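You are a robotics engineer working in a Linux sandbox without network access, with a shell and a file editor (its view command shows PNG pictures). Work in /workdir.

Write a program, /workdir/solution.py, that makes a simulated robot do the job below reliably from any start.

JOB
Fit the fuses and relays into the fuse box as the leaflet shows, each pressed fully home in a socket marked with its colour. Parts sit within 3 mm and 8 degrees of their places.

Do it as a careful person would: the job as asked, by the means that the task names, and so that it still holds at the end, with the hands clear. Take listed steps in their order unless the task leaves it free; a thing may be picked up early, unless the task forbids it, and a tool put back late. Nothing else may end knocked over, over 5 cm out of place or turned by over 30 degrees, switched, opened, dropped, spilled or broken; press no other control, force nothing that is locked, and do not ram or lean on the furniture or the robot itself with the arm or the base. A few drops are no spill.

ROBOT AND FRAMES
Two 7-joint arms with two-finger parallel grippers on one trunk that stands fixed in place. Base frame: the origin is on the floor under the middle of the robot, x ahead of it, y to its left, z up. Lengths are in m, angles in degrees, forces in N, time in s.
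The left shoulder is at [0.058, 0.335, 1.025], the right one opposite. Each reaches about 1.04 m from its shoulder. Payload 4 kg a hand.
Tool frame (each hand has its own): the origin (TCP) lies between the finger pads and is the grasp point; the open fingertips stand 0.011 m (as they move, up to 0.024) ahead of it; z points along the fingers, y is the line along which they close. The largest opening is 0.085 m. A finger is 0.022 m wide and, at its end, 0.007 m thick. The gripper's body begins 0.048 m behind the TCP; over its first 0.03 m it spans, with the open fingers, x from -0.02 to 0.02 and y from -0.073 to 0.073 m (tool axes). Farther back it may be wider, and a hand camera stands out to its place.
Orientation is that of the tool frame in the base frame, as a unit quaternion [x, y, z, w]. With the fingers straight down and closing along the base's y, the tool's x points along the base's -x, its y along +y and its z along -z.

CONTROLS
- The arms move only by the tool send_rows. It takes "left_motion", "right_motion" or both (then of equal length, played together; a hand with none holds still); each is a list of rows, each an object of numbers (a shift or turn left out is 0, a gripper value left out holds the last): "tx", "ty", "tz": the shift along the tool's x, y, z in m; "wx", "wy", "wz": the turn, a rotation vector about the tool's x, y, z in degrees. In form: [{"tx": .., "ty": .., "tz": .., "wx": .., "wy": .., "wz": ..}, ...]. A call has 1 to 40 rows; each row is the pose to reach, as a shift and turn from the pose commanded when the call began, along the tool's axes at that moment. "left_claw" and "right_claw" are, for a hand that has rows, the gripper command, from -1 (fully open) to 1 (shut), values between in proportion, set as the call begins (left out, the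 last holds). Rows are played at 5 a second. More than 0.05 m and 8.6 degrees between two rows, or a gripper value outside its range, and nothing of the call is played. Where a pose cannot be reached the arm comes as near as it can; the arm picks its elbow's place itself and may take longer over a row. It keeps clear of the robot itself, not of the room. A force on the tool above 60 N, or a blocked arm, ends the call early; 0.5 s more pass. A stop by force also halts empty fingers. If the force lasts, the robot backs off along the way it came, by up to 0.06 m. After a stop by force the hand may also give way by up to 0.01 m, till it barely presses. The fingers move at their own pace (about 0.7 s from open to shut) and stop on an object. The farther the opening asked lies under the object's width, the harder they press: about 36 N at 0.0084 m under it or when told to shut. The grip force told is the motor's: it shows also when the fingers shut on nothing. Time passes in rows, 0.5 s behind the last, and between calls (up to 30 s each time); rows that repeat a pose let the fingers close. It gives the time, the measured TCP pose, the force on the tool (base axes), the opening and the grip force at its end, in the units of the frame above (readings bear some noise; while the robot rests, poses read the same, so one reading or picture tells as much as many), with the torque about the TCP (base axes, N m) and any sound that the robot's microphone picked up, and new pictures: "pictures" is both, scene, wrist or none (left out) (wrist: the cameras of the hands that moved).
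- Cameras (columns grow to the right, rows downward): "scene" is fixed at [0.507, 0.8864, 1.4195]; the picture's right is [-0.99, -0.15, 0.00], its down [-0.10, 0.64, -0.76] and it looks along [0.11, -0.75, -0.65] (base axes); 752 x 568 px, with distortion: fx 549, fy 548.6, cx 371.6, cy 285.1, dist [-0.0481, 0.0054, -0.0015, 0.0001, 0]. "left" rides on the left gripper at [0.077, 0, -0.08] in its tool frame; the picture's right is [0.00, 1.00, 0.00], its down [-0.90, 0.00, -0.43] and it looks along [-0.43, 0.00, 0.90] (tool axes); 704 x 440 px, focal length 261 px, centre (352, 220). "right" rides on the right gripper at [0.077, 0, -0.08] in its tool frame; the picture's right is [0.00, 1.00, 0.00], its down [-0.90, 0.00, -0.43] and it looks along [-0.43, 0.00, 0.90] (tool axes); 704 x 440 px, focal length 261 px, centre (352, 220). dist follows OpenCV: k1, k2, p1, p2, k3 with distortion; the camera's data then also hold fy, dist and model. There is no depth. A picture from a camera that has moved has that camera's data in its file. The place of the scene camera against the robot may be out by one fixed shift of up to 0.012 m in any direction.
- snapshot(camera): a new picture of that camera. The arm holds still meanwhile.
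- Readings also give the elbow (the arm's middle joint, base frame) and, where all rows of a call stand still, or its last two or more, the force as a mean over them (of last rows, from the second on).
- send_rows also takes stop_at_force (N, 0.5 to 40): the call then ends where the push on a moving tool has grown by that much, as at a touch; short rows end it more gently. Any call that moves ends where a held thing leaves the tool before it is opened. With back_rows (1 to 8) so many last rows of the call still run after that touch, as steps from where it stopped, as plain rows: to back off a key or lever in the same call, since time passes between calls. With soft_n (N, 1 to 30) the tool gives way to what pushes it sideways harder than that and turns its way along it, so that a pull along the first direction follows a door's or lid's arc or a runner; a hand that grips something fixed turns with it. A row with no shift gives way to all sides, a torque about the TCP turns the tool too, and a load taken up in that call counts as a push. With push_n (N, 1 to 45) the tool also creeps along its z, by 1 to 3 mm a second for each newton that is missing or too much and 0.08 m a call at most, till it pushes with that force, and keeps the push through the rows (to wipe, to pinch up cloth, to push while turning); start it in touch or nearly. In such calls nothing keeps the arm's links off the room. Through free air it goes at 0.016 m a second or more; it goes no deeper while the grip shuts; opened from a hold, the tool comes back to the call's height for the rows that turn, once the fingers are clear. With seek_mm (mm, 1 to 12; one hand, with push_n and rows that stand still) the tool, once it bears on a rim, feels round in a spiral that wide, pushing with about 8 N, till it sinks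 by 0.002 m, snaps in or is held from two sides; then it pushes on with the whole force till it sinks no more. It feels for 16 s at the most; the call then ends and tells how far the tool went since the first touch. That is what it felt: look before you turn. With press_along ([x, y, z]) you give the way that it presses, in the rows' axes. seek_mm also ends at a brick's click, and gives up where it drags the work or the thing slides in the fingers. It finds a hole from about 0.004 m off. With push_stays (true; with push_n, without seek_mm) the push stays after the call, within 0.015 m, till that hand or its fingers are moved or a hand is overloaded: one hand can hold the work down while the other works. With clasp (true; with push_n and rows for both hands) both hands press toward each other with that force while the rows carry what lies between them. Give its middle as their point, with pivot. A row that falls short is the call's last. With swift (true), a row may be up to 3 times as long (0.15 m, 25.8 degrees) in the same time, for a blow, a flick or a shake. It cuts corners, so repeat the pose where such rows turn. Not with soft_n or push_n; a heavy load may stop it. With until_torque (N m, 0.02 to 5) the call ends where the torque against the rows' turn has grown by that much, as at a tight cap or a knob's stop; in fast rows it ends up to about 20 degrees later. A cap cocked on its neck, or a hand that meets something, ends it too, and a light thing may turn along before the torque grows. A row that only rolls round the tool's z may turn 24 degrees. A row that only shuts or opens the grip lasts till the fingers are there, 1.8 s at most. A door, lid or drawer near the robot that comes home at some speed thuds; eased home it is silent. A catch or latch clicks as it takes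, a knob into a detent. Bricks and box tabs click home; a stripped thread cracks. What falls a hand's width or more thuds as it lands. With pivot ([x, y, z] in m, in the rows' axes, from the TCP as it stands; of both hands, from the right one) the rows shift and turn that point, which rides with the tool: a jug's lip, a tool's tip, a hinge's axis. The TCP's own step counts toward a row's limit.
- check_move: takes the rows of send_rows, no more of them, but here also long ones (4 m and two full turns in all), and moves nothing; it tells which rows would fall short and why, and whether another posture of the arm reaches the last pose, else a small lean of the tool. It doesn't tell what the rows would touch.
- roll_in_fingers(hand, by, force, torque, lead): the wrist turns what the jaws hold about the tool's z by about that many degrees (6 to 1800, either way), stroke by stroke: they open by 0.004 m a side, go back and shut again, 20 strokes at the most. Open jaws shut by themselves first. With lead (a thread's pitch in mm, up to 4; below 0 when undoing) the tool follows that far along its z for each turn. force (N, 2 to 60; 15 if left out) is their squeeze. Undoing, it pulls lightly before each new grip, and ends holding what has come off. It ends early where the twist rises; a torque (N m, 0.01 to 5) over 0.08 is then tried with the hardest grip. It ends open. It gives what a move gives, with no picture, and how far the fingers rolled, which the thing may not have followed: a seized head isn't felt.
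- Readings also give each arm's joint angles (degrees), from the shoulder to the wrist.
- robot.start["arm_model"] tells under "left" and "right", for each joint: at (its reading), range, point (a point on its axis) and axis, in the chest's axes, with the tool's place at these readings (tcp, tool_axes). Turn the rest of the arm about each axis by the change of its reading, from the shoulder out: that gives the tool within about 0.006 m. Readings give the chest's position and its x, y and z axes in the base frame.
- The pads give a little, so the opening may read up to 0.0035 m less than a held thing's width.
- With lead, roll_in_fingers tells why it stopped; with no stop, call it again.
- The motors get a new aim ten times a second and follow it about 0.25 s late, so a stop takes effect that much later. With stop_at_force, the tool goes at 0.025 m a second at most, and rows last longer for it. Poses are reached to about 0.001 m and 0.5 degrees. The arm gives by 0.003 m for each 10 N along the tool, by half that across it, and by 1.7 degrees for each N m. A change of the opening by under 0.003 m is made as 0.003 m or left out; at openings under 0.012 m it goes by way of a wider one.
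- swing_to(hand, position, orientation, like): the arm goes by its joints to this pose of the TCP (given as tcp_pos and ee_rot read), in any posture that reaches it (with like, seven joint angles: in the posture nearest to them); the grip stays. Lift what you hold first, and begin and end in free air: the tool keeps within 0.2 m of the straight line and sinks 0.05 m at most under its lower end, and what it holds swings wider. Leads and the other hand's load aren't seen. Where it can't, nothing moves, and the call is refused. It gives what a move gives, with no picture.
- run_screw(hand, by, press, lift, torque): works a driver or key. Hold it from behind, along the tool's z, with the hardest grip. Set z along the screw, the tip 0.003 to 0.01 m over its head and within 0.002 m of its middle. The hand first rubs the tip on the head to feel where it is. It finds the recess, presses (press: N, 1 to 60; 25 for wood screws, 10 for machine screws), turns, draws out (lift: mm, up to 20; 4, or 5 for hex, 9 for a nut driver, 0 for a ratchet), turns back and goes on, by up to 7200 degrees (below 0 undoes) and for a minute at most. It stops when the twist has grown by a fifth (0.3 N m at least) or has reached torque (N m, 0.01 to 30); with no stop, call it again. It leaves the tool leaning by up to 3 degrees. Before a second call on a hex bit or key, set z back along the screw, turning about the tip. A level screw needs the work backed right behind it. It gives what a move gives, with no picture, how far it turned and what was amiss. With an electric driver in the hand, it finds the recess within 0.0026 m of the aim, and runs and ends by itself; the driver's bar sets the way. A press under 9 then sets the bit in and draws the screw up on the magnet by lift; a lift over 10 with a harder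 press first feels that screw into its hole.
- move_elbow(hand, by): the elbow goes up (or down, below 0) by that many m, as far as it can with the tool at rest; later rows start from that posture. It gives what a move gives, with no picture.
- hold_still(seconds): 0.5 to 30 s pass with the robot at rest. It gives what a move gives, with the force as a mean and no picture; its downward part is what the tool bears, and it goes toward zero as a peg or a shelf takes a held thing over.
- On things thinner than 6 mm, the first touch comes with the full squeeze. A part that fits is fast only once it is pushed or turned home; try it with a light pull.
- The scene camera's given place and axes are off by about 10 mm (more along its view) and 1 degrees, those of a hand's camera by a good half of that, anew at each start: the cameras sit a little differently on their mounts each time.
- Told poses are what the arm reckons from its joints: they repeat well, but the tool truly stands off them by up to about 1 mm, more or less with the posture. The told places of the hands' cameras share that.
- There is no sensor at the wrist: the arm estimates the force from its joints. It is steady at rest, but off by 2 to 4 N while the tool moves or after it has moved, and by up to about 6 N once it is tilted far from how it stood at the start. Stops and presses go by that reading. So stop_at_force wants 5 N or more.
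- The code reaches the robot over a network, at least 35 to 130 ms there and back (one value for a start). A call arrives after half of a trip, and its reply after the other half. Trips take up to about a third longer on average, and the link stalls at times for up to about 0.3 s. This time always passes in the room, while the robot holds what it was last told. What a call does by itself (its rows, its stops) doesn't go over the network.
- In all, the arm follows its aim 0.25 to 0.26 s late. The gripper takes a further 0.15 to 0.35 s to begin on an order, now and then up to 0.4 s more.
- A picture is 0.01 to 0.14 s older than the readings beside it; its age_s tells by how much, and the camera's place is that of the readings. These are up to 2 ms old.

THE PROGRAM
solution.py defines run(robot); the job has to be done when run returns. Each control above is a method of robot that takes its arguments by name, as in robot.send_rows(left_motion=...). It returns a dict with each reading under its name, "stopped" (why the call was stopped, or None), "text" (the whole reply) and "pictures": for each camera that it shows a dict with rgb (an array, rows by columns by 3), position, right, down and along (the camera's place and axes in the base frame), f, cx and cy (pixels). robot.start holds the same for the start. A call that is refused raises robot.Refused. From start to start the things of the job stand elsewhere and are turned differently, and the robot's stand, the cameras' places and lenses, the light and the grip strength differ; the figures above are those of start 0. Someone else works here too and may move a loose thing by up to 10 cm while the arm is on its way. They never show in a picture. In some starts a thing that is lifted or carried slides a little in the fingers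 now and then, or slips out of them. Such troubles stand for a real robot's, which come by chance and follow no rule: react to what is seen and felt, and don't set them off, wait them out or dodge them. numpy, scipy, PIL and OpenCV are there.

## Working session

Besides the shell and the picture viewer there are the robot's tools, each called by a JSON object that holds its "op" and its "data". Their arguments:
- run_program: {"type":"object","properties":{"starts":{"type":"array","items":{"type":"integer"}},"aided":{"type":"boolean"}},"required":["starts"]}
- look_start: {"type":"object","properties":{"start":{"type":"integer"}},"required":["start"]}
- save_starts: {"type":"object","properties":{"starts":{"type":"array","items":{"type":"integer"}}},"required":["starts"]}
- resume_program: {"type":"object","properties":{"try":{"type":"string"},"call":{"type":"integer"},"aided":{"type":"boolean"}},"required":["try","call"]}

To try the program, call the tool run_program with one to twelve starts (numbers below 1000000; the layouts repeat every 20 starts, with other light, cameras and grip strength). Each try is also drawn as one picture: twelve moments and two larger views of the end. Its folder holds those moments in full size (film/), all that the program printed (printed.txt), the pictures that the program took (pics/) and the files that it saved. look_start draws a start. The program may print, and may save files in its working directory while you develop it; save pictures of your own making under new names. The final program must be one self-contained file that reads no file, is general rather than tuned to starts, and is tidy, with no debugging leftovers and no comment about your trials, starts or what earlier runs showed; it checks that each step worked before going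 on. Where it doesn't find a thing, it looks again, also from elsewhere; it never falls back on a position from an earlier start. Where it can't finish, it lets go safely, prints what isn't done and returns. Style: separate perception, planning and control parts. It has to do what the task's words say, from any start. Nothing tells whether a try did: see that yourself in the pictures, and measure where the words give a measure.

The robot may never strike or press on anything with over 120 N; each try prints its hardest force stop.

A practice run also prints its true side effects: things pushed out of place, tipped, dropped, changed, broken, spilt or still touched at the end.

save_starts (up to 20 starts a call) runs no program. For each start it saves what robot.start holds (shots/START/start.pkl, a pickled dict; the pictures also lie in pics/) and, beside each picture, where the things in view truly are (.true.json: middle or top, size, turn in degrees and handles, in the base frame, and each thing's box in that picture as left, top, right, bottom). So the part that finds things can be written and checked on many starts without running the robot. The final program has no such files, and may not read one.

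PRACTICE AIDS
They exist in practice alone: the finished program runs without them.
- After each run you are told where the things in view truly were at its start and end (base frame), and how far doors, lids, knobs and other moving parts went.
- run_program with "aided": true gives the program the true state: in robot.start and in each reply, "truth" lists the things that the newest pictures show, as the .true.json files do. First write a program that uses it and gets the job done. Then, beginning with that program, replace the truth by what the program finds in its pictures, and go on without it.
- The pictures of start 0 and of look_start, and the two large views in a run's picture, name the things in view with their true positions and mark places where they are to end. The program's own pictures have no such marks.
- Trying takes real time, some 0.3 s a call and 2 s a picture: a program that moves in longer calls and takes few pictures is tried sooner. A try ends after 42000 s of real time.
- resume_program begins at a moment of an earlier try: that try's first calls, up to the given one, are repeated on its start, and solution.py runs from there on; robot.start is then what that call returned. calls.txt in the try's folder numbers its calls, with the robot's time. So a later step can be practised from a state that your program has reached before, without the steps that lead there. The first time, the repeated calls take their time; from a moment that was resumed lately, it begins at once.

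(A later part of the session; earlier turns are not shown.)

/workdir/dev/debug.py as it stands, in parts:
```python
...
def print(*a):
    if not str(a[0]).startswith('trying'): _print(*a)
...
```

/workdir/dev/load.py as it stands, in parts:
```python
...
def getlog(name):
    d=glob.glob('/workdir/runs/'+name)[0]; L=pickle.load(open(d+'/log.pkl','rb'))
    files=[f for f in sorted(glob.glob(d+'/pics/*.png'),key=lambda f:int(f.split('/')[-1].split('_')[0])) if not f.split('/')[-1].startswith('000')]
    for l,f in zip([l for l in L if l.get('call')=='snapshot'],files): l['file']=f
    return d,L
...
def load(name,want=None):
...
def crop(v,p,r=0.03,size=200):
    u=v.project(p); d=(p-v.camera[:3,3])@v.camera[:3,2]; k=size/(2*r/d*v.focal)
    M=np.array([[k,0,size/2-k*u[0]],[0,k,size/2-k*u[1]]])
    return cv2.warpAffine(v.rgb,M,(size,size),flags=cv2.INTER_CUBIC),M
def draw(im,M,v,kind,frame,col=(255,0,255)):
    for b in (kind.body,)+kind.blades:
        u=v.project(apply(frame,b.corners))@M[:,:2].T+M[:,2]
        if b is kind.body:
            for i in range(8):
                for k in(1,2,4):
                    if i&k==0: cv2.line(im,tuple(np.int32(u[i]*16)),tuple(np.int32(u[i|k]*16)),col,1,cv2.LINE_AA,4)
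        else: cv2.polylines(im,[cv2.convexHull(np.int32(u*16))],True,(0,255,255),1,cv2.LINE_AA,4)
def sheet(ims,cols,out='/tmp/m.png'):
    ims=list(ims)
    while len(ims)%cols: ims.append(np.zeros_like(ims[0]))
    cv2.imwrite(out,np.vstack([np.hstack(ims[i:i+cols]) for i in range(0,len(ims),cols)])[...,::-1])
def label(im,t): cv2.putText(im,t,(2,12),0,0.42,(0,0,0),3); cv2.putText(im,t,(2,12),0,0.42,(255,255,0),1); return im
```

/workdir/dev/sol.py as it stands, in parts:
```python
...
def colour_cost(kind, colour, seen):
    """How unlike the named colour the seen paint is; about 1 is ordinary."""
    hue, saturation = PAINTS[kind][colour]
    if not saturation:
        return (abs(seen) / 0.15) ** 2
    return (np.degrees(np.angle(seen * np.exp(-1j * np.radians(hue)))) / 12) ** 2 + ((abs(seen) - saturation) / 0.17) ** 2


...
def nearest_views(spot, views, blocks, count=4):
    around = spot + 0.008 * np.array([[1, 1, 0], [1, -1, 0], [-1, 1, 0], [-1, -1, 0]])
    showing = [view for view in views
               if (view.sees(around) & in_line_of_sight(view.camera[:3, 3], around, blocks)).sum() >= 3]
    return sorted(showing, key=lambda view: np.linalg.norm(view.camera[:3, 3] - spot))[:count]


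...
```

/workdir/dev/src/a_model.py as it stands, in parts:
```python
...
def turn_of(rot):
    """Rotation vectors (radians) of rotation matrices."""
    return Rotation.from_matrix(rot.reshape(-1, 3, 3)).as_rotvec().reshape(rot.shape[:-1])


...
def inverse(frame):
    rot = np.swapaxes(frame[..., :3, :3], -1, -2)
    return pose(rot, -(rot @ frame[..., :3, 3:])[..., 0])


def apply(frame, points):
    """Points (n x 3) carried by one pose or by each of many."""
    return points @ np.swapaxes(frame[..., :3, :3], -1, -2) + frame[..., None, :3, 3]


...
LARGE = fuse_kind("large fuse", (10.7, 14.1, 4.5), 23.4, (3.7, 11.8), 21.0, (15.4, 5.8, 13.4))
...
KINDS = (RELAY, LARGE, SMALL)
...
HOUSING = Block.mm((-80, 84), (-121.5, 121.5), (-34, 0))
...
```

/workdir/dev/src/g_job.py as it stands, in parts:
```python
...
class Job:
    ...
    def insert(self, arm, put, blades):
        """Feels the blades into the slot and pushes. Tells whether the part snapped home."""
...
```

View /tmp/m.png

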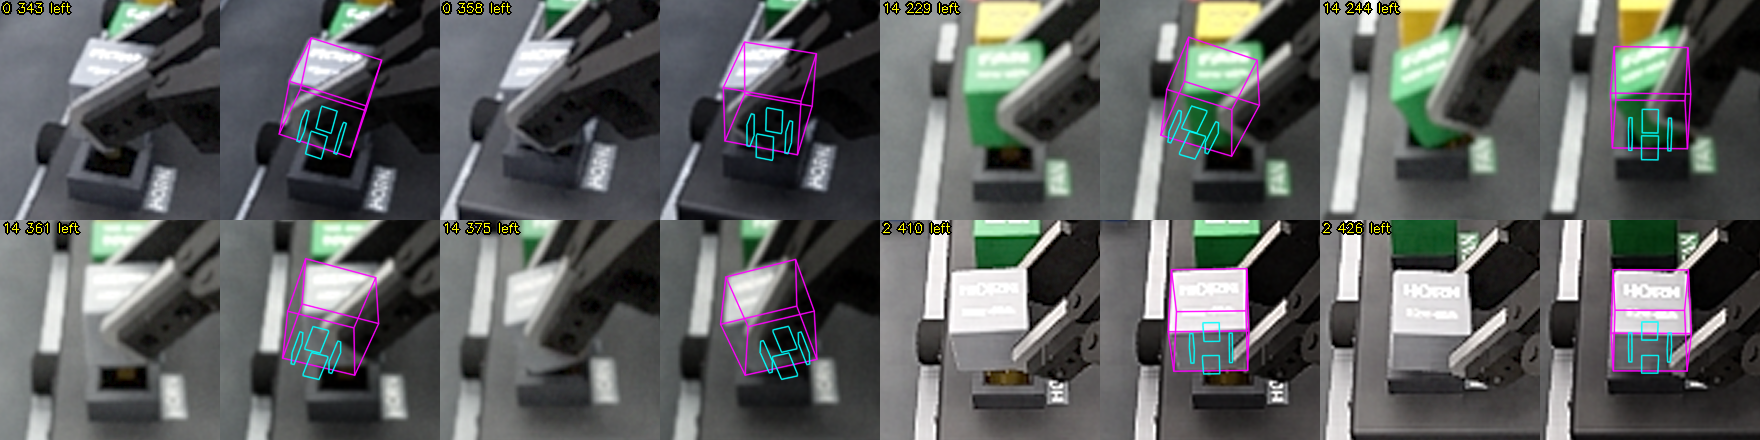

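```bash
cd /workdir && export OMP_NUM_THREADS=1 OPENBLAS_NUM_THREADS=1
cat > /tmp/a.py <<'E'
import sys; sys.path.insert(0,'/workdir/dev')
from load import *
import collections
S=collections.defaultdict(list)
for d in sorted(glob.glob('/workdir/runs/01[34]_*')):
    L=pickle.load(open(d+'/log.pkl','rb')); first=False
    for i,l in enumerate(L):
        if l.get('tag')=='plan': plan=l; first=True
        if l.get('tag')=='aim' and first:
            first=False; e=inverse(l['guess'])@l['frame']; nxt=next((x for x in L[i:] if x.get('tag') in('inserted','hitch')),{})
            off=e[:3,3]*1e3; sw=np.degrees(turn_of(e[:3,:3]))[1]; up=plan['put'][2,0]>0
            S[l['kind'],up].append((*off,sw,l['share'],nxt.get('snapped',False)))
            if np.linalg.norm(off)>2.2 or abs(sw)>3 or not nxt.get('snapped'): print(d[-11:],l['n'],l['kind'],'up' if up else 'dn',off,'%.0f'%sw,'%.2f'%l['share'],nxt.get('snapped'))
for k,v in S.items():
    v=np.array(v,float); print(k,len(v),'median',np.median(v,0),'mad',np.median(abs(v-np.median(v,0)),0)*1.48,'ok',v[:,-1].sum())
E
python3 /tmp/a.py; cat dev/src/b_box.py
```

```text
013_start13 116 relay up [ 0.3 -0.1  2. ] -11 0.66 None
013_start13 174 relay dn [ 4.5 -0.   1.4] 30 0.62 False
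/013_start4 270 relay dn [ 2.7 -0.1 -0.9] -1 0.61 False
/013_start4 522 fuse dn [ 0.1 -0.3  0. ] -0 0.62 False
/013_start4 561 fuse dn [-0.3  0.  -0.7] -0 0.55 False
/013_start4 617 fuse dn [-0.1 -0.4 -0.5] -0 0.57 False
/013_start4 722 fuse dn [-1.1 -0.3 -0.7] -0 0.62 False
/014_start0 343 relay up [ 1.3 -0.2  1.7] -11 0.68 False
014_start13 363 large fuse dn [-0.5 -0.4 -2.5] -0 0.66 True
014_start14 229 relay up [ 2.2 -0.1  6.3] -22 0.59 False
014_start14 361 relay up [4.3 0.  4.7] -18 0.70 False
014_start14 1448 fuse dn [0.2 0.  0.5] -11 0.62 True
014_start14 1955 fuse dn [ 1.2 -0.1  3.7] -0 0.60 True
014_start14 2109 relay up [2.2 0.  0. ] 0 0.67 True
/014_start2 410 relay dn [ 1.4 -0.   6. ] 0 0.67 False
/014_start2 703 large fuse dn [ 0.3 -0.1  2.8] -0 0.63 True
/014_start4 335 relay up [1.1 0.3 6.4] 0 0.67 False
/014_start6 438 relay up [ 1.9 -0.2 -0.5] -0 0.64 False
('relay', np.False_) 34 median [-0.3 -0.  -0.4 -0.1  0.7  1. ] mad [0.3 0.1 0.6 0.3 0.1 0. ] ok 31.0
('relay', np.True_) 11 median [ 1.1  0.   0.7 -0.   0.7  0. ] mad [1.7 0.2 2.2 0.2 0.  0. ] ok 5.0
('large fuse', np.False_) 27 median [ 0.1 -0.  -0.3  0.1  0.6  1. ] mad [0.3 0.2 0.4 0.2 0.  0. ] ok 27.0
('fuse', np.False_) 55 median [-0.1 -0.1 -0.4 -0.2  0.6  1. ] mad [0.4 0.2 0.3 0.1 0.1 0. ] ok 51.0
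('fuse', np.True_) 1 median [-0.4  0.  -0.6 -0.1  0.6  1. ] mad [0. 0. 0. 0. 0. 0.] ok 1.0


# ======================================================================================
# Perception: pictures, the box, the cameras' mounts
# ======================================================================================

def nudged(frame, by):
    """The frame moved by a shift and a turn (six numbers) along its own axes."""
    return frame @ pose(turn(by[..., 3:]), by[..., :3])


def sample(image, pixels):
    """The image's values at pixel places of any leading shape."""
    flat = np.asarray(pixels, np.float32).reshape(-1, 2)
    grid = np.pad(flat, ((0, -len(flat) % 512 + 512), (0, 0))).reshape(-1, 512, 2)
    values = cv2.remap(image, grid, None, cv2.INTER_LINEAR, borderMode=cv2.BORDER_REPLICATE)
    return values.reshape((-1,) + image.shape[2:])[:len(flat)].reshape(pixels.shape[:-1] + image.shape[2:])


class View:
    """A hand camera's picture. camera is its pose in the box frame; free marks what the robot does not hide."""

    def __init__(self, picture, camera):
        self.camera, self.focal = camera, picture["f"]
        self.centre = np.array([picture["cx"], picture["cy"]]) - 0.5
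        self.rgb = picture["rgb"]
        self.colour = cv2.GaussianBlur(self.rgb.astype(np.float32), (0, 0), 0.6)
        self.light = self.colour.max(2)
        self.unhide()

    def unhide(self):
        self.free = np.pad(np.ones(np.subtract(self.light.shape, 6), np.float32), 3)

    @cached_property
    def grain(self):
        """The direction of the colour edges near each pixel, as a vector at twice their angle."""
        dx, dy = (cv2.Sobel(self.colour, cv2.CV_32F, *order, scale=1 / 8) for order in ((1, 0), (0, 1)))
        doubled = np.stack([(dx * dx - dy * dy).sum(2), 2 * (dx * dy).sum(2)], -1)
        return cv2.GaussianBlur(doubled / ((dx * dx + dy * dy).sum(2)[..., None] + 12 ** 2), (0, 0), 1.2)

    @cached_property
    def white(self):
        """The colour cast, taken from the grey tray."""
        spots = np.array(list(itertools.product(np.linspace(-0.14, 0.16, 16), np.linspace(-0.4, 0.4, 41), [FLOOR_Z])))
        values = sample(self.colour, self.project(spots[self.sees(spots)]))
        values = values[(values.min(1) > 50) & (values.max(1) < 235)]
        return np.median(values / values.mean(1, keepdims=True), 0) if len(values) > 10 else np.ones(3)

    def project(self, points, camera=None):
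        """Pixel places of points; those behind the camera land far outside the picture."""
        camera = self.camera if camera is None else camera
        local = (points - camera[:3, 3]) @ camera[:3, :3]
        return local[..., :2] * self.focal / np.maximum(local[..., 2:], 1e-4) + self.centre

    def on_level(self, pixels, z):
        """The points at height z that the pixels show."""
        rays = np.concatenate([(pixels - self.centre) / self.focal, np.ones(np.shape(pixels)[:-1] + (1,))], -1)
        rays = rays @ self.camera[:3, :3].T
        return self.camera[:3, 3] + rays * (z - self.camera[2, 3]) / np.minimum(rays[..., 2:], -1e-6)

    def sees(self, points):
        return sample(self.free, self.project(points)) > 0.99

    def silhouette(self, blocks, frame=np.eye(4), margin=0):
        """The pixels that the blocks cover."""
        mask = np.zeros(self.light.shape, np.uint8)
        for block in blocks:
            corners = apply(frame, block.corners)
            if ((corners - self.camera[:3, 3]) @ self.camera[:3, 2]).min() > 0.002:
                cv2.fillConvexPoly(mask, cv2.convexHull(np.int32(self.project(corners) * 8)), 1, shift=3)
        return cv2.dilate(mask, np.ones((2 * margin + 1,) * 2, np.uint8)) > 0

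    def hide(self, blocks, frame, margin):
        self.free[self.silhouette(blocks, frame, margin)] = 0

    def hide_spheres(self, middles, radii):
        depths = (middles - self.camera[:3, 3]) @ self.camera[:3, 2]
        for pixel, depth, radius in zip(self.project(middles), depths, radii):
            if depth > radius:
                size = radius / depth * np.hypot(self.focal, np.linalg.norm(pixel - self.centre))
                cv2.circle(self.free, tuple(int(c) for c in pixel), int(size), 0, -1)


class Outline:
    """Points along straight edges of a model, each with a neighbour along the edge and one toward its dark side."""

    def __init__(self, edges, count):
        start, end, dark = (np.array(column, float) for column in zip(*edges))
        share = np.linspace(0.17, 0.83, count)[:, None, None]
        self.points = (start + share * (end - start)).reshape(-1, 3)
        self.ahead = self.points + 0.1 * MM * np.tile(unit(end - start), (count, 1))
        self.aside = self.points + 0.1 * MM * np.tile(dark, (count, 1))

    def find(self, view, camera, reach):
        """The edges as seen within reach (pixels) of where the camera pose (model frame) puts them."""
        pixels = view.project(self.points, camera)
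        along = unit(view.project(self.ahead, camera) - pixels)
        across = along[:, ::-1] * [-1, 1]
        across *= np.sign(((view.project(self.aside, camera) - pixels) * across).sum(1, keepdims=True))
        steps = np.arange(-reach - 0.75, reach + 0.8, 0.25)
        lines = pixels[:, None] + steps[:, None] * across[:, None]
        profile = np.mean([sample(view.light, lines + side * along[:, None]) for side in (-1, 0, 1)], 0)
        drop, steps = profile[:, :-6] - profile[:, 6:], steps[3:-3]
        offset, strength = peak(drop * np.exp(-0.5 * (steps / reach) ** 2), drop, steps)
        keep = strength > 12
        return Edges(view, self.points[keep], (pixels + offset[:, None] * across)[keep], across[keep])


def peak(ranking, values, steps):
    """Place (between steps) and height of the peak of values that ranks first, along the last axis."""
    index = np.clip(ranking.argmax(-1), 1, len(steps) - 2)
    before, top, after = (np.take_along_axis(values, index[..., None] + k, -1)[..., 0] for k in (-1, 0, 1))
    between = np.clip(0.5 * (before - after) / np.minimum(before - 2 * top + after, -1e-6), -1, 1)
    return steps[index] + between * (steps[1] - steps[0]), top


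@dataclass
class Edges:
    """Model points with the pixel lines on which they were seen."""
    view: View
    points: np.ndarray
    pixels: np.ndarray
    across: np.ndarray

    def misses(self, camera):
        return ((self.view.project(self.points, camera) - self.pixels) * self.across).sum(1)

    def only(self, keep):
        return Edges(self.view, self.points[keep], self.pixels[keep], self.across[keep])


def label_edges(socket):
    x, y, hx, hy = socket.label
    return ([((x + s * hx, y - hy, 0), (x + s * hx, y + hy, 0), (s, 0, 0)) for s in (1, -1)]
            + [((x - hx, y + s * hy, 0), (x + hx, y + s * hy, 0), (0, s, 0)) for s in (1, -1)])


LABELS = Outline([edge for socket in leaflet_sockets() for edge in label_edges(socket)], 4)


def pad_outline(opening):
    """The edges of the finger pads that stand dark against whatever the hand's camera looks at."""
    y, z, x = opening / 2, fingertip_z(opening), 11 * MM
    return Outline([edge for s in (1, -1) for edge in (((x, s * y, z), (-x, s * y, z), (0, s, 0)),
                                                       ((-x, s * y, z), (-x, s * y, z - 0.03), (1, 0, 0)))], 8)


def in_line_of_sight(eye, points, blocks):
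    """Which points no block hides from the eye."""
    low, high = (np.array(side)[:, None] for side in zip(*((b.low, b.high) for b in blocks)))
    ray = points - eye
    ends = np.stack([low - eye, high - eye]) / np.where(np.abs(ray) < 1e-9, 1e-9, ray)
    enter, leave = ends.min(0).max(-1), ends.max(0).min(-1)
    return ~((enter < leave) & (enter < 0.999) & (leave > 0)).any(0)


def search_box(view, heights, yaws):
    """The pose (in the view's frame) at which the pattern of labels matches best, and how well."""
    cell, half = 2 * MM, np.array([0.078, 0.116])
    pattern = np.zeros(np.int32(2 * half / cell * 4), np.float32)
    for socket in leaflet_sockets():
        middle, size = np.split(np.array(socket.label), 2)
        (x0, y0), (x1, y1) = np.int32(np.round((half + [middle - size, middle + size]) / cell * 4))
        pattern[x0:x1, y0:y1] = 1
    pattern = cv2.GaussianBlur(cv2.resize(pattern, None, fx=0.25, fy=0.25, interpolation=cv2.INTER_AREA), (0, 0), 0.8)
    middle = view.on_level(view.centre, 0.0)
    xs, ys = np.arange(-0.25, 0.25, cell), np.arange(-0.36, 0.36, cell)
    grid = np.stack(np.meshgrid(xs, ys, [0.0], indexing="ij"), -1)[:, :, 0]
    best = (-1.0, None)
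    for z, yaw in itertools.product(heights, yaws):
        plane = pose(about(UP, yaw), middle + z * UP)
        flat = sample(view.light, view.project(grid, inverse(plane) @ view.camera))
        flat = flat - cv2.GaussianBlur(flat, (0, 0), 6)
        _, score, _, (j, i) = cv2.minMaxLoc(cv2.matchTemplate(flat, pattern, cv2.TM_CCOEFF_NORMED))
        if score > best[0]:
            best = (score, plane @ pose(place=[*(np.array([xs[i], ys[j]]) + half - cell / 2), 0]))
    return best[1], best[0]


def fit_to_labels(view, blocks, reaches=(4, 2.5, 1.5), trust=2 * MM):
    """Sets the view's camera pose by the labels that it shows. Returns their edges, or None if too few match."""
    guess, move = view.camera, np.zeros(6)
    doubt = np.array([1, 1, 1, 3, 3, 3]) * trust
    shown = view.sees(LABELS.points) & in_line_of_sight(guess[:3, 3], LABELS.points, blocks)
    for reach in reaches:
        edges = LABELS.find(view, nudged(guess, move), reach)
        edges = edges.only(view.sees(edges.points) & in_line_of_sight(guess[:3, 3], edges.points, blocks))
        if len(edges.points) < 25:
            return None
        move = least_squares(lambda m: np.r_[edges.misses(nudged(guess, m)), 0.5 * m / doubt], move,
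                             loss="cauchy", f_scale=reach / 5, x_scale=doubt).x
    close = np.abs(edges.misses(nudged(guess, move))) < 0.7
    if close.sum() < max(25, 0.4 * shown.sum()):
        return None
    view.camera = nudged(guess, move)
    return edges.only(close)


@dataclass
class Sight:
    """Label edges seen from a told tool pose. leverage: how errors of the joints move the tool, along its axes."""
    told: np.ndarray
    leverage: np.ndarray
    edges: Edges


class Calibration:
    """What one arm has learnt from the labels: its camera's mount, its base in the box frame and its joints' errors."""

    DOUBT = np.repeat([0.03, 0.02, 0.03, 0.02, 0.002], [3, 3, 3, 3, 7])

    def __init__(self, base):
        self.guessed_base, self.state, self.spread = base, np.zeros(19), np.diag(self.DOUBT ** 2)

    def frames(self, state=None):
        """The mount and the base."""
        state = self.state if state is None else state
        return nudged(CAMERA_IN_TOOL, state[:6]), nudged(np.eye(4), state[6:12]) @ self.guessed_base

    def tool(self, told, leverage, state=None):
        state = self.state if state is None else state
        return self.frames(state)[1] @ nudged(told, leverage @ state[12:])

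    def allow_for_creep(self, by):
        """The tray is loose, so the box may have slid or turned on the table since it was last seen."""
        self.spread[[6, 7, 11], [6, 7, 11]] += np.square([by, by, 2 * by])

    def learn(self, sights, opening=None):
        """Takes in new sights. With an opening, the pads in the same pictures also pin the mount down."""
        before, prior, pads = self.state, np.linalg.cholesky(np.linalg.inv(self.spread)).T, []

        def misses(state):
            mount, base = self.frames(state)
            pixels = np.concatenate([sight.edges.misses(self.tool(sight.told, sight.leverage, state) @ mount)
                                     for sight in sights] + [2 * edges.misses(mount) for edges in pads])
            return np.r_[0.3 * pixels / (1 + 4 * pixels ** 2) ** 0.25, prior @ (state - before), base[2, :2] / 0.002]

        for reach in (6, 3, 2, None) if opening else (None,):
            fit = least_squares(misses, self.state, x_scale=self.DOUBT)
            self.state, self.spread = fit.x, np.linalg.inv(fit.jac.T @ fit.jac)
            if reach:
                pads = [pad_outline(opening).find(sight.edges.view, self.frames()[0], reach) for sight in sights]
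```

```bash
cd /workdir && export OMP_NUM_THREADS=1 OPENBLAS_NUM_THREADS=1 && cat > /tmp/a.py <<'E'
import sys; sys.path.insert(0,'/workdir/dev')
from load import *
ims=[]
def show(name,upto,kind,colour,p0=None,nv=3,r=0.04):
    d,L=getlog(name)
    P=[l for l in L if l.get('tag')=='parts' and l['n']==upto][0]
    c=[p for p in P['parts'] if p[0]==kind.name and p[4]==colour]
    ns=[l['n'] for l in L if l.get('tag')=='survey' and upto-50<l['n']<=upto]
    last=[l['n'] for l in L if l.get('tag')=='parts' and l['n']<upto]
    ns=[n for n in ns if not last or n>last[-1]]
    job,V=load(name,want=set(ns))
    p=p0 if p0 is not None else c[0][1][:3,3]
    print(name,upto,[(x[1][:3,3]*1e3,np.round(x[1][:3,0],2).tolist(),np.round(x[1][:3,2],2).tolist(),round(x[2],2)) for x in c])
    vs=nearest_views(p,V,[HOUSING],nv)
    for v in vs:
        im,M=crop(v,p,r,200)
        for x in c: draw(im,M,v,kind,x[1])
        ims.append(label(im,'%d v%d'%(upto,v.n)))
    for _ in range(nv-len(vs)): ims.append(np.zeros((200,200,3),np.uint8))
for n in (93,160,744,782): show('014_start2',n,LARGE,'blue',nv=4)
d,L=getlog('014_start16'); job,V=load('014_start16',want=set()); p=apply(job.arms[1].chain.base,np.array([[0.641,-0.002,0.800]]))[0]; print(p*1e3)
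show('014_start16',554,LARGE,'orange',p,4); show('014_start16',2132,LARGE,'orange',p,4)
sheet(ims,8)
E
python3 /tmp/a.py
```

```text
014_start2 93 [(array([112. , -71.9, -34.5]), [1.0, -0.09, 0.0], [-0.0, -0.0, 1.0], np.float64(0.77))]
014_start2 160 [(array([111.9, -71.5, -34.5]), [1.0, -0.09, -0.0], [0.0, -0.0, 1.0], np.float64(0.77))]
014_start2 744 [(array([128.8, -60.3, -34.5]), [0.99, -0.15, 0.0], [-0.0, -0.0, 1.0], np.float64(0.75))]
014_start2 782 [(array([128.8, -60.3, -34.5]), [0.99, -0.15, 0.0], [-0.0, -0.0, 1.0], np.float64(0.75))]
[-47.5 -72.4  16.9]
014_start16 554 []
014_start16 2132 []
```

View /tmp/m.png

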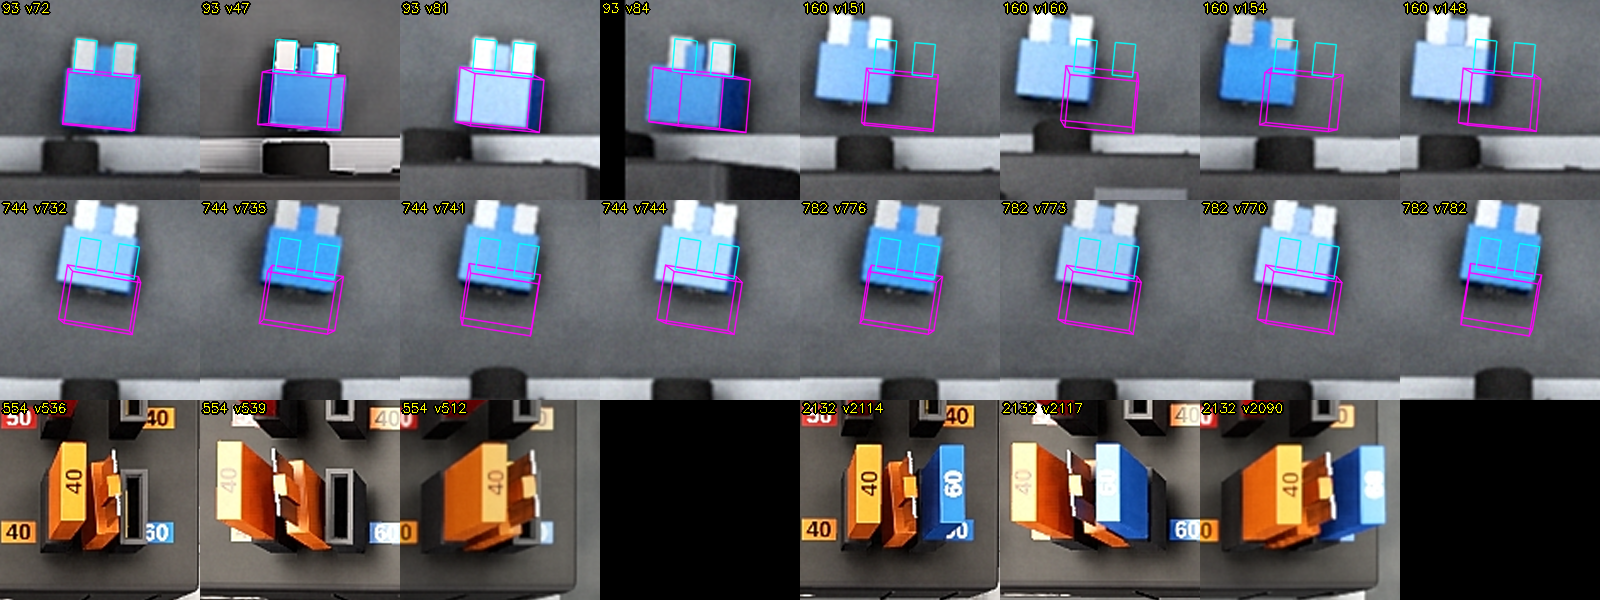

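```bash
cd /workdir && export OMP_NUM_THREADS=1 OPENBLAS_NUM_THREADS=1 && sed -n 255,280p dev/src/e_plan.py && cat > /tmp/a.py <<'E'
import sys; sys.path.insert(0,'/workdir/dev')
from load import *
import collections
for d in sorted(glob.glob('/workdir/runs/01[34]_*')):
    L=pickle.load(open(d+'/log.pkl','rb')); S=collections.defaultdict(list); f=0
    for i,l in enumerate(L):
        if l.get('tag')=='aim': kind=l['kind']; f=0
        if l.get('tag')=='push' and 'force' in l:
            if l['snapped']: S[kind].append(round(f))
            f=l['force'][2]
    P=[l for l in L if l.get('tag')=='parts'][0]['parts']
    print(d[-11:],{k:(min(v),max(v)) for k,v in S.items()},'q',np.sort([int(p[2]*100) for p in P])[:4], 'nolabels',[(l['n'],l['hand'][0]) for l in L if l.get('tag')=='box_view' and not l['edges']][:8])
E
python3 /tmp/a.py; python3 dev/show.py 014_start2 423 431 | grep -v '#' | cut -c1-200
```

```text
    tools = shifted(tools, lifts[:, None] * UP)
    return tools[np.argmin(arm.chain.strains(tools) + 20 * lifts)]


def watch_poses(watcher, holder, kind, frame, blocks, terrain):
    """Poses from which the watcher's camera sees the held part well and from another side than the holder's."""
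    tool, points = holder.pose, apply(frame, skin([kind.body, kind.plug], kind.half[2]))
    target = apply(frame, np.array([[kind.half[0], 0, 0]]))[0]
    axes = np.array([tool_axes(heading, tilt) for heading in range(-120, 121, 15) for tilt in (45, 60, 75)])
    tools = np.concatenate([looking_at(target, axes, distance) for distance in (0.18, 0.21, 0.25, 0.3)])
    tools = tools[terrain.widened(0.02).clearance(tools, hand_cloud(round(FULL_OPENING / MM))) > 0.015]
    eyes = (tools @ CAMERA_IN_TOOL)[:, :3, 3]
    hand = finger_solids(holder.opening + MM)[0] + HAND_BODY + [Block.mm((-20, 20), (-60, 60), (-90, -18))]
    shown = np.array([np.mean(in_line_of_sight(eye, points, blocks)
                              & in_line_of_sight(local, apply(inverse(tool), points), hand))
                      for eye, local in zip(eyes, apply(inverse(tool), eyes))])
    sights, own = unit(target - eyes), unit(target - (tool @ CAMERA_IN_TOOL)[:3, 3])
    joints, strains = watcher.chain.postures(tools)
    merits = (2 * shown + np.linalg.norm(np.cross(sights, own), axis=1) + np.hypot(*sights[:, :2].T)
              - 0.3 * strains - 5 * np.linalg.norm(target - eyes, axis=1))
    for posture in holder.chain.follow([np.array([raised(tool, -0.02), raised(tool, 0.04)])], holder.joints)[0][0]:
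        merits[arms_apart(watcher.chain, joints, holder.chain, posture) < 0.018] = -np.inf
    return [tools[i] for i in np.argsort(-merits) if np.isfinite(merits[i])]
/013_start0 {'relay': (28, 28)} q [55 59 59 63] nolabels []
013_start13 {} q [63 65 65 69] nolabels [(180, 'r'), (187, 'r'), (194, 'r')]
/013_start4 {'relay': (20, 26), 'large fuse': (11, 20), 'fuse': (13, 22)} q [60 64 65 67] nolabels [(284, 'l')]
/013_start9 {'relay': (22, 30), 'large fuse': (8, 8)} q [62 64 67 70] nolabels []
/014_start0 {'relay': (24, 27), 'large fuse': (8, 21), 'fuse': (9, 20)} q [59 60 60 64] nolabels []
014_start13 {'relay': (24, 32), 'large fuse': (15, 18), 'fuse': (12, 20)} q [62 64 69 70] nolabels [(139, 'r')]
014_start14 {'relay': (24, 31), 'large fuse': (9, 17), 'fuse': (11, 24)} q [55 58 60 61] nolabels [(361, 'l')]
014_start16 {'relay': (19, 31), 'large fuse': (10, 18), 'fuse': (10, 18)} q [67 68 70 72] nolabels [(181, 'r')]
/014_start2 {'relay': (19, 32), 'large fuse': (10, 15)} q [60 63 64 65] nolabels [(434, 'l'), (442, 'l'), (449, 'r'), (450, 'l')]
/014_start4 {'relay': (21, 22)} q [54 61 61 67] nolabels [(335, 'l'), (351, 'l'), (880, 'r'), (881, 'l')]
/014_start6 {'relay': (19, 34), 'large fuse': (13, 20), 'fuse': (5, 18)} q [56 57 67 67] nolabels [(169, 'r')]
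/014_start9 {'relay': (19, 26)} q [62 63 68 70] nolabels [(125, 'r')]
423 send_ r 3 t 531.0 [713.2 109.7 826.5] F [-0.9 -0.3 30.2] w 28.0 q [ 35  64 -19  50  48  51 114] {}  
424 send_ r 3 t 532.6 [713.1 109.8 826.3] F [-1.1 -0.3  2.1] w 28.0 q [ 35  64 -18  50  48  51 114] {} stopped in row 3 (right hand): the arm was blocked; the commanded pose is now the measured one 
425 snap right
426 snap left
427 send_ r 2 t 533.8 [713.4 109.8 826.6] F [ 5.4  3.1 -8.7] w 28.0 q [ 35  64 -19  50  47  52 115] {}  
428 send_ r 2 t 534.8 [713.7 110.1 827. ] F [  3.9   2.5 -10.9] w 28.0 q [ 35  65 -20  47  46  54 117] {}  
429 send_ r 2 t 535.7 [713.6 110.2 827. ] F [  3.1   2.8 -10.4] w 28.0 q [ 35  65 -19  47  47  54 117] {}  
430 send_ r 4 t 537.1 [713.6 110.2 827. ] F [-1.5  1.2 -8.9] w 28.0 q [ 35  65 -19  47  47  54 117] {}  
431 send_ r 11 t 539.8 [713.7 110.3 827.1] F [-3.3  1.2 -8.5] w 28.0 q [ 35  65 -19  47  47  54 117] {}  
```

```bash
cd /workdir && export OMP_NUM_THREADS=1 OPENBLAS_NUM_THREADS=1 && cat > /tmp/a.py <<'E'
import sys; sys.path.insert(0,'/workdir/dev')
from load import *
import collections
def hs(p): return '%d/%d'%(np.degrees(np.angle(p)),abs(p)*100)
for d in sorted(glob.glob('/workdir/runs/01[34]_*')):
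    L=pickle.load(open(d+'/log.pkl','rb'))
    P=[l for l in L if l.get('tag')=='parts'][0]['parts']
    print(d[-11:],'survey',[p[4][0]+hs(p[3]) for p in P if p[0]=='fuse' and p[4] in('tan','yellow')],'hover',[l['colour'][0]+hs(l['paint']) for l in L if l.get('tag')=='hover' and l['kind']=='fuse' and l['colour'] in('tan','yellow') and 'paint' in l])
for d in sorted(glob.glob('/workdir/runs/014_*')):
    L=pickle.load(open(d+'/log.pkl','rb'))
    H=[l for l in L if l.get('tag')=='hover']
    print(d[-11:],'hover shares',np.sort([int(l['share']*100) for l in H])[:9],'maxcost',np.sort([round(colour_cost({k.name:k for k in KINDS}[l['kind']],l['colour'],l['paint'])) for l in H if l['share']>.5])[-4:])
E
python3 /tmp/a.py; cat dev/ev.py; ls dev dev/cache
```

```text
/013_start0 survey ['y47/57', 't34/41', 'y47/58', 't40/32'] hover []
013_start13 survey ['y50/70', 't33/46', 'y54/51', 't34/42'] hover []
/013_start4 survey ['y53/60', 't36/39', 'y46/56', 't40/33'] hover ['y54/31', 't40/38', 't38/25', 'y45/75', 'y52/70']
/013_start9 survey ['y44/66', 't37/32', 'y43/77', 't35/41'] hover []
/014_start0 survey ['y45/61', 't36/33', 'y47/60', 't32/43'] hover ['y52/58', 'y51/51', 't35/44', 't36/25', 'y52/55', 'y49/52', 't33/47', 't39/41']
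014_start13 survey ['y49/60', 't32/45', 'y50/70', 't36/39'] hover ['y50/62', 't40/30', 'y48/63', 'y54/37', 't40/38', 't35/39']
014_start14 survey ['y48/56', 't37/36', 'y46/64', 't36/38'] hover ['y49/66', 'y52/34', 't37/28', 't37/29', 'y47/55', 'y52/64', 't40/34', 't-144/4', 't-144/4', 't-141/5', 't37/38', 't37/39', 't41/36']
014_start16 survey ['y45/69', 't37/37', 'y47/71', 't34/45'] hover ['y48/70', 'y45/53', 't42/38', 'y47/69', 'y52/65', 't40/28']
/014_start2 survey ['y50/56', 't32/50', 'y41/71', 't34/50'] hover ['y50/71']
/014_start4 survey ['y52/62', 't40/33', 'y51/44', 't38/37'] hover []
/014_start6 survey ['y56/68', 't39/38', 'y56/57', 't37/38'] hover ['y55/70', 'y56/68', 't51/20', 'y57/37', 'y58/61', 't50/25']
/014_start9 survey ['y45/67', 't36/41', 'y43/77', 't37/31'] hover []
/014_start0 hover shares [14 55 59 66 66 67 67 68 68] maxcost [ 1  1  3 18]
014_start13 hover shares [61 66 66 67 68 68 68 72 72] maxcost [3 3 3 3]
014_start14 hover shares [52 61 61 62 64 65 65 66 67] maxcost [  3 221 227 228]
014_start16 hover shares [35 37 37 37 44 46 51 51 53] maxcost [5 5 5 8]
/014_start2 hover shares [15 41 42 45 61 67 67 68 68] maxcost [2 2 2 4]
/014_start4 hover shares [61 62 64 67 67 70 70 72 75] maxcost [1 1 1 3]
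/014_start6 hover shares [43 45 50 59 63 65 66 67 67] maxcost [2 3 3 3]
/014_start9 hover shares [ 1 73 74 78] maxcost [0 0 1]
import sys; sys.path.insert(0,'/workdir/dev')
from load import *
def centre(p): return apply(p.frame,np.array([[(p.kind.tip-p.kind.half[0])/2,0,0]]))[0]
ims=[];stats=[]
run=sys.argv[1]
for s in map(int,sys.argv[2:]):
    job,V=load(f'{run}_start{s}'); V=[v for v in V if v.tag=='survey'][:16]
    seeds=[]; sol.dbg=lambda tag,**k: seeds.append(k)
    t=time.time(); F=find_parts(V,job.sockets,WORK_AREA,45); P=name_parts(F,job.sockets); T=truth(s,job.arms[0].chain.base)
    print('start',s,'parts',len(P),'seeds',len(seeds),'time %.1f'%(time.time()-t),'minq %.2f'%min(p.quality for p in P),'extras',[(p.kind.name,(p.place*1e3).round().tolist(),round(float(p.quality),2)) for p in F if p not in P])
    for p in P: stats.append((s,p.kind.name,p.colour,p.quality,np.degrees(np.angle(p.paint)),abs(p.paint)))
    for t in T:
        p=min(P,key=lambda p:np.linalg.norm(centre(p)-t['c'])); e=(centre(p)-t['c'])*1e3
        dy=(np.degrees(np.arctan2(p.frame[1,0],p.frame[0,0]))-t['yaw']+180)%360-180; tilt=np.degrees(np.arccos(-p.frame[2,0]))
        if t['tilt']<20 or t['kind'] is RELAY: dy=0
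        if np.linalg.norm(e)>3.5 or p.kind is not t['kind'] or abs(dy)>6 or abs(tilt-t['tilt'])>7 or p.colour!=t['colour']:
            print('  BAD',t['colour'],t['kind'].name,t['c']*1e3,'got',p,e,round(dy),round(tilt),t['tilt'],round(p.quality,2))
            k=min(seeds,key=lambda k:np.linalg.norm(k['spot'][:2]-t['c'][:2])); print('     seed',k['spot']*1e3,round(k['strength'],2),np.array(k['fits']).ravel()*([1,100]*3),k['views'])
            for v in (nearest_views(t['c'],V,[HOUSING])*2)[:2]:
                im,M=crop(v,t['c'],0.035,220); draw(im,M,v,p.kind,p.frame); ims.append(label(im,f'{s} {t["colour"]} {t["kind"].name}'))
sheet(ims[:36] or [np.zeros((9,9,3),np.uint8)],6,'/tmp/m%s.png'%sys.argv[2])
pickle.dump(stats,open('/tmp/stats%s.pkl'%sys.argv[2],'wb'))
dev:
aims.py
ba.py
ba0.pkl
base.py
build.py
cache
cache.py
cam.py
creep.py
debug.py
dump.py
ed.py
ev.py
evs.py
exp1.py
g0.py
kin.py
kinsim.py
load.py
mont.py
pl.py
plall.sh
show.py
sol.py
src
stats.py

dev/cache:
0.pkl
1.pkl
10.pkl
11.pkl
12.pkl
13.pkl
14.pkl
15.pkl
16.pkl
17.pkl
18.pkl
19.pkl
2.pkl
3.pkl
4.pkl
5.pkl
6.pkl
7.pkl
8.pkl
9.pkl
```

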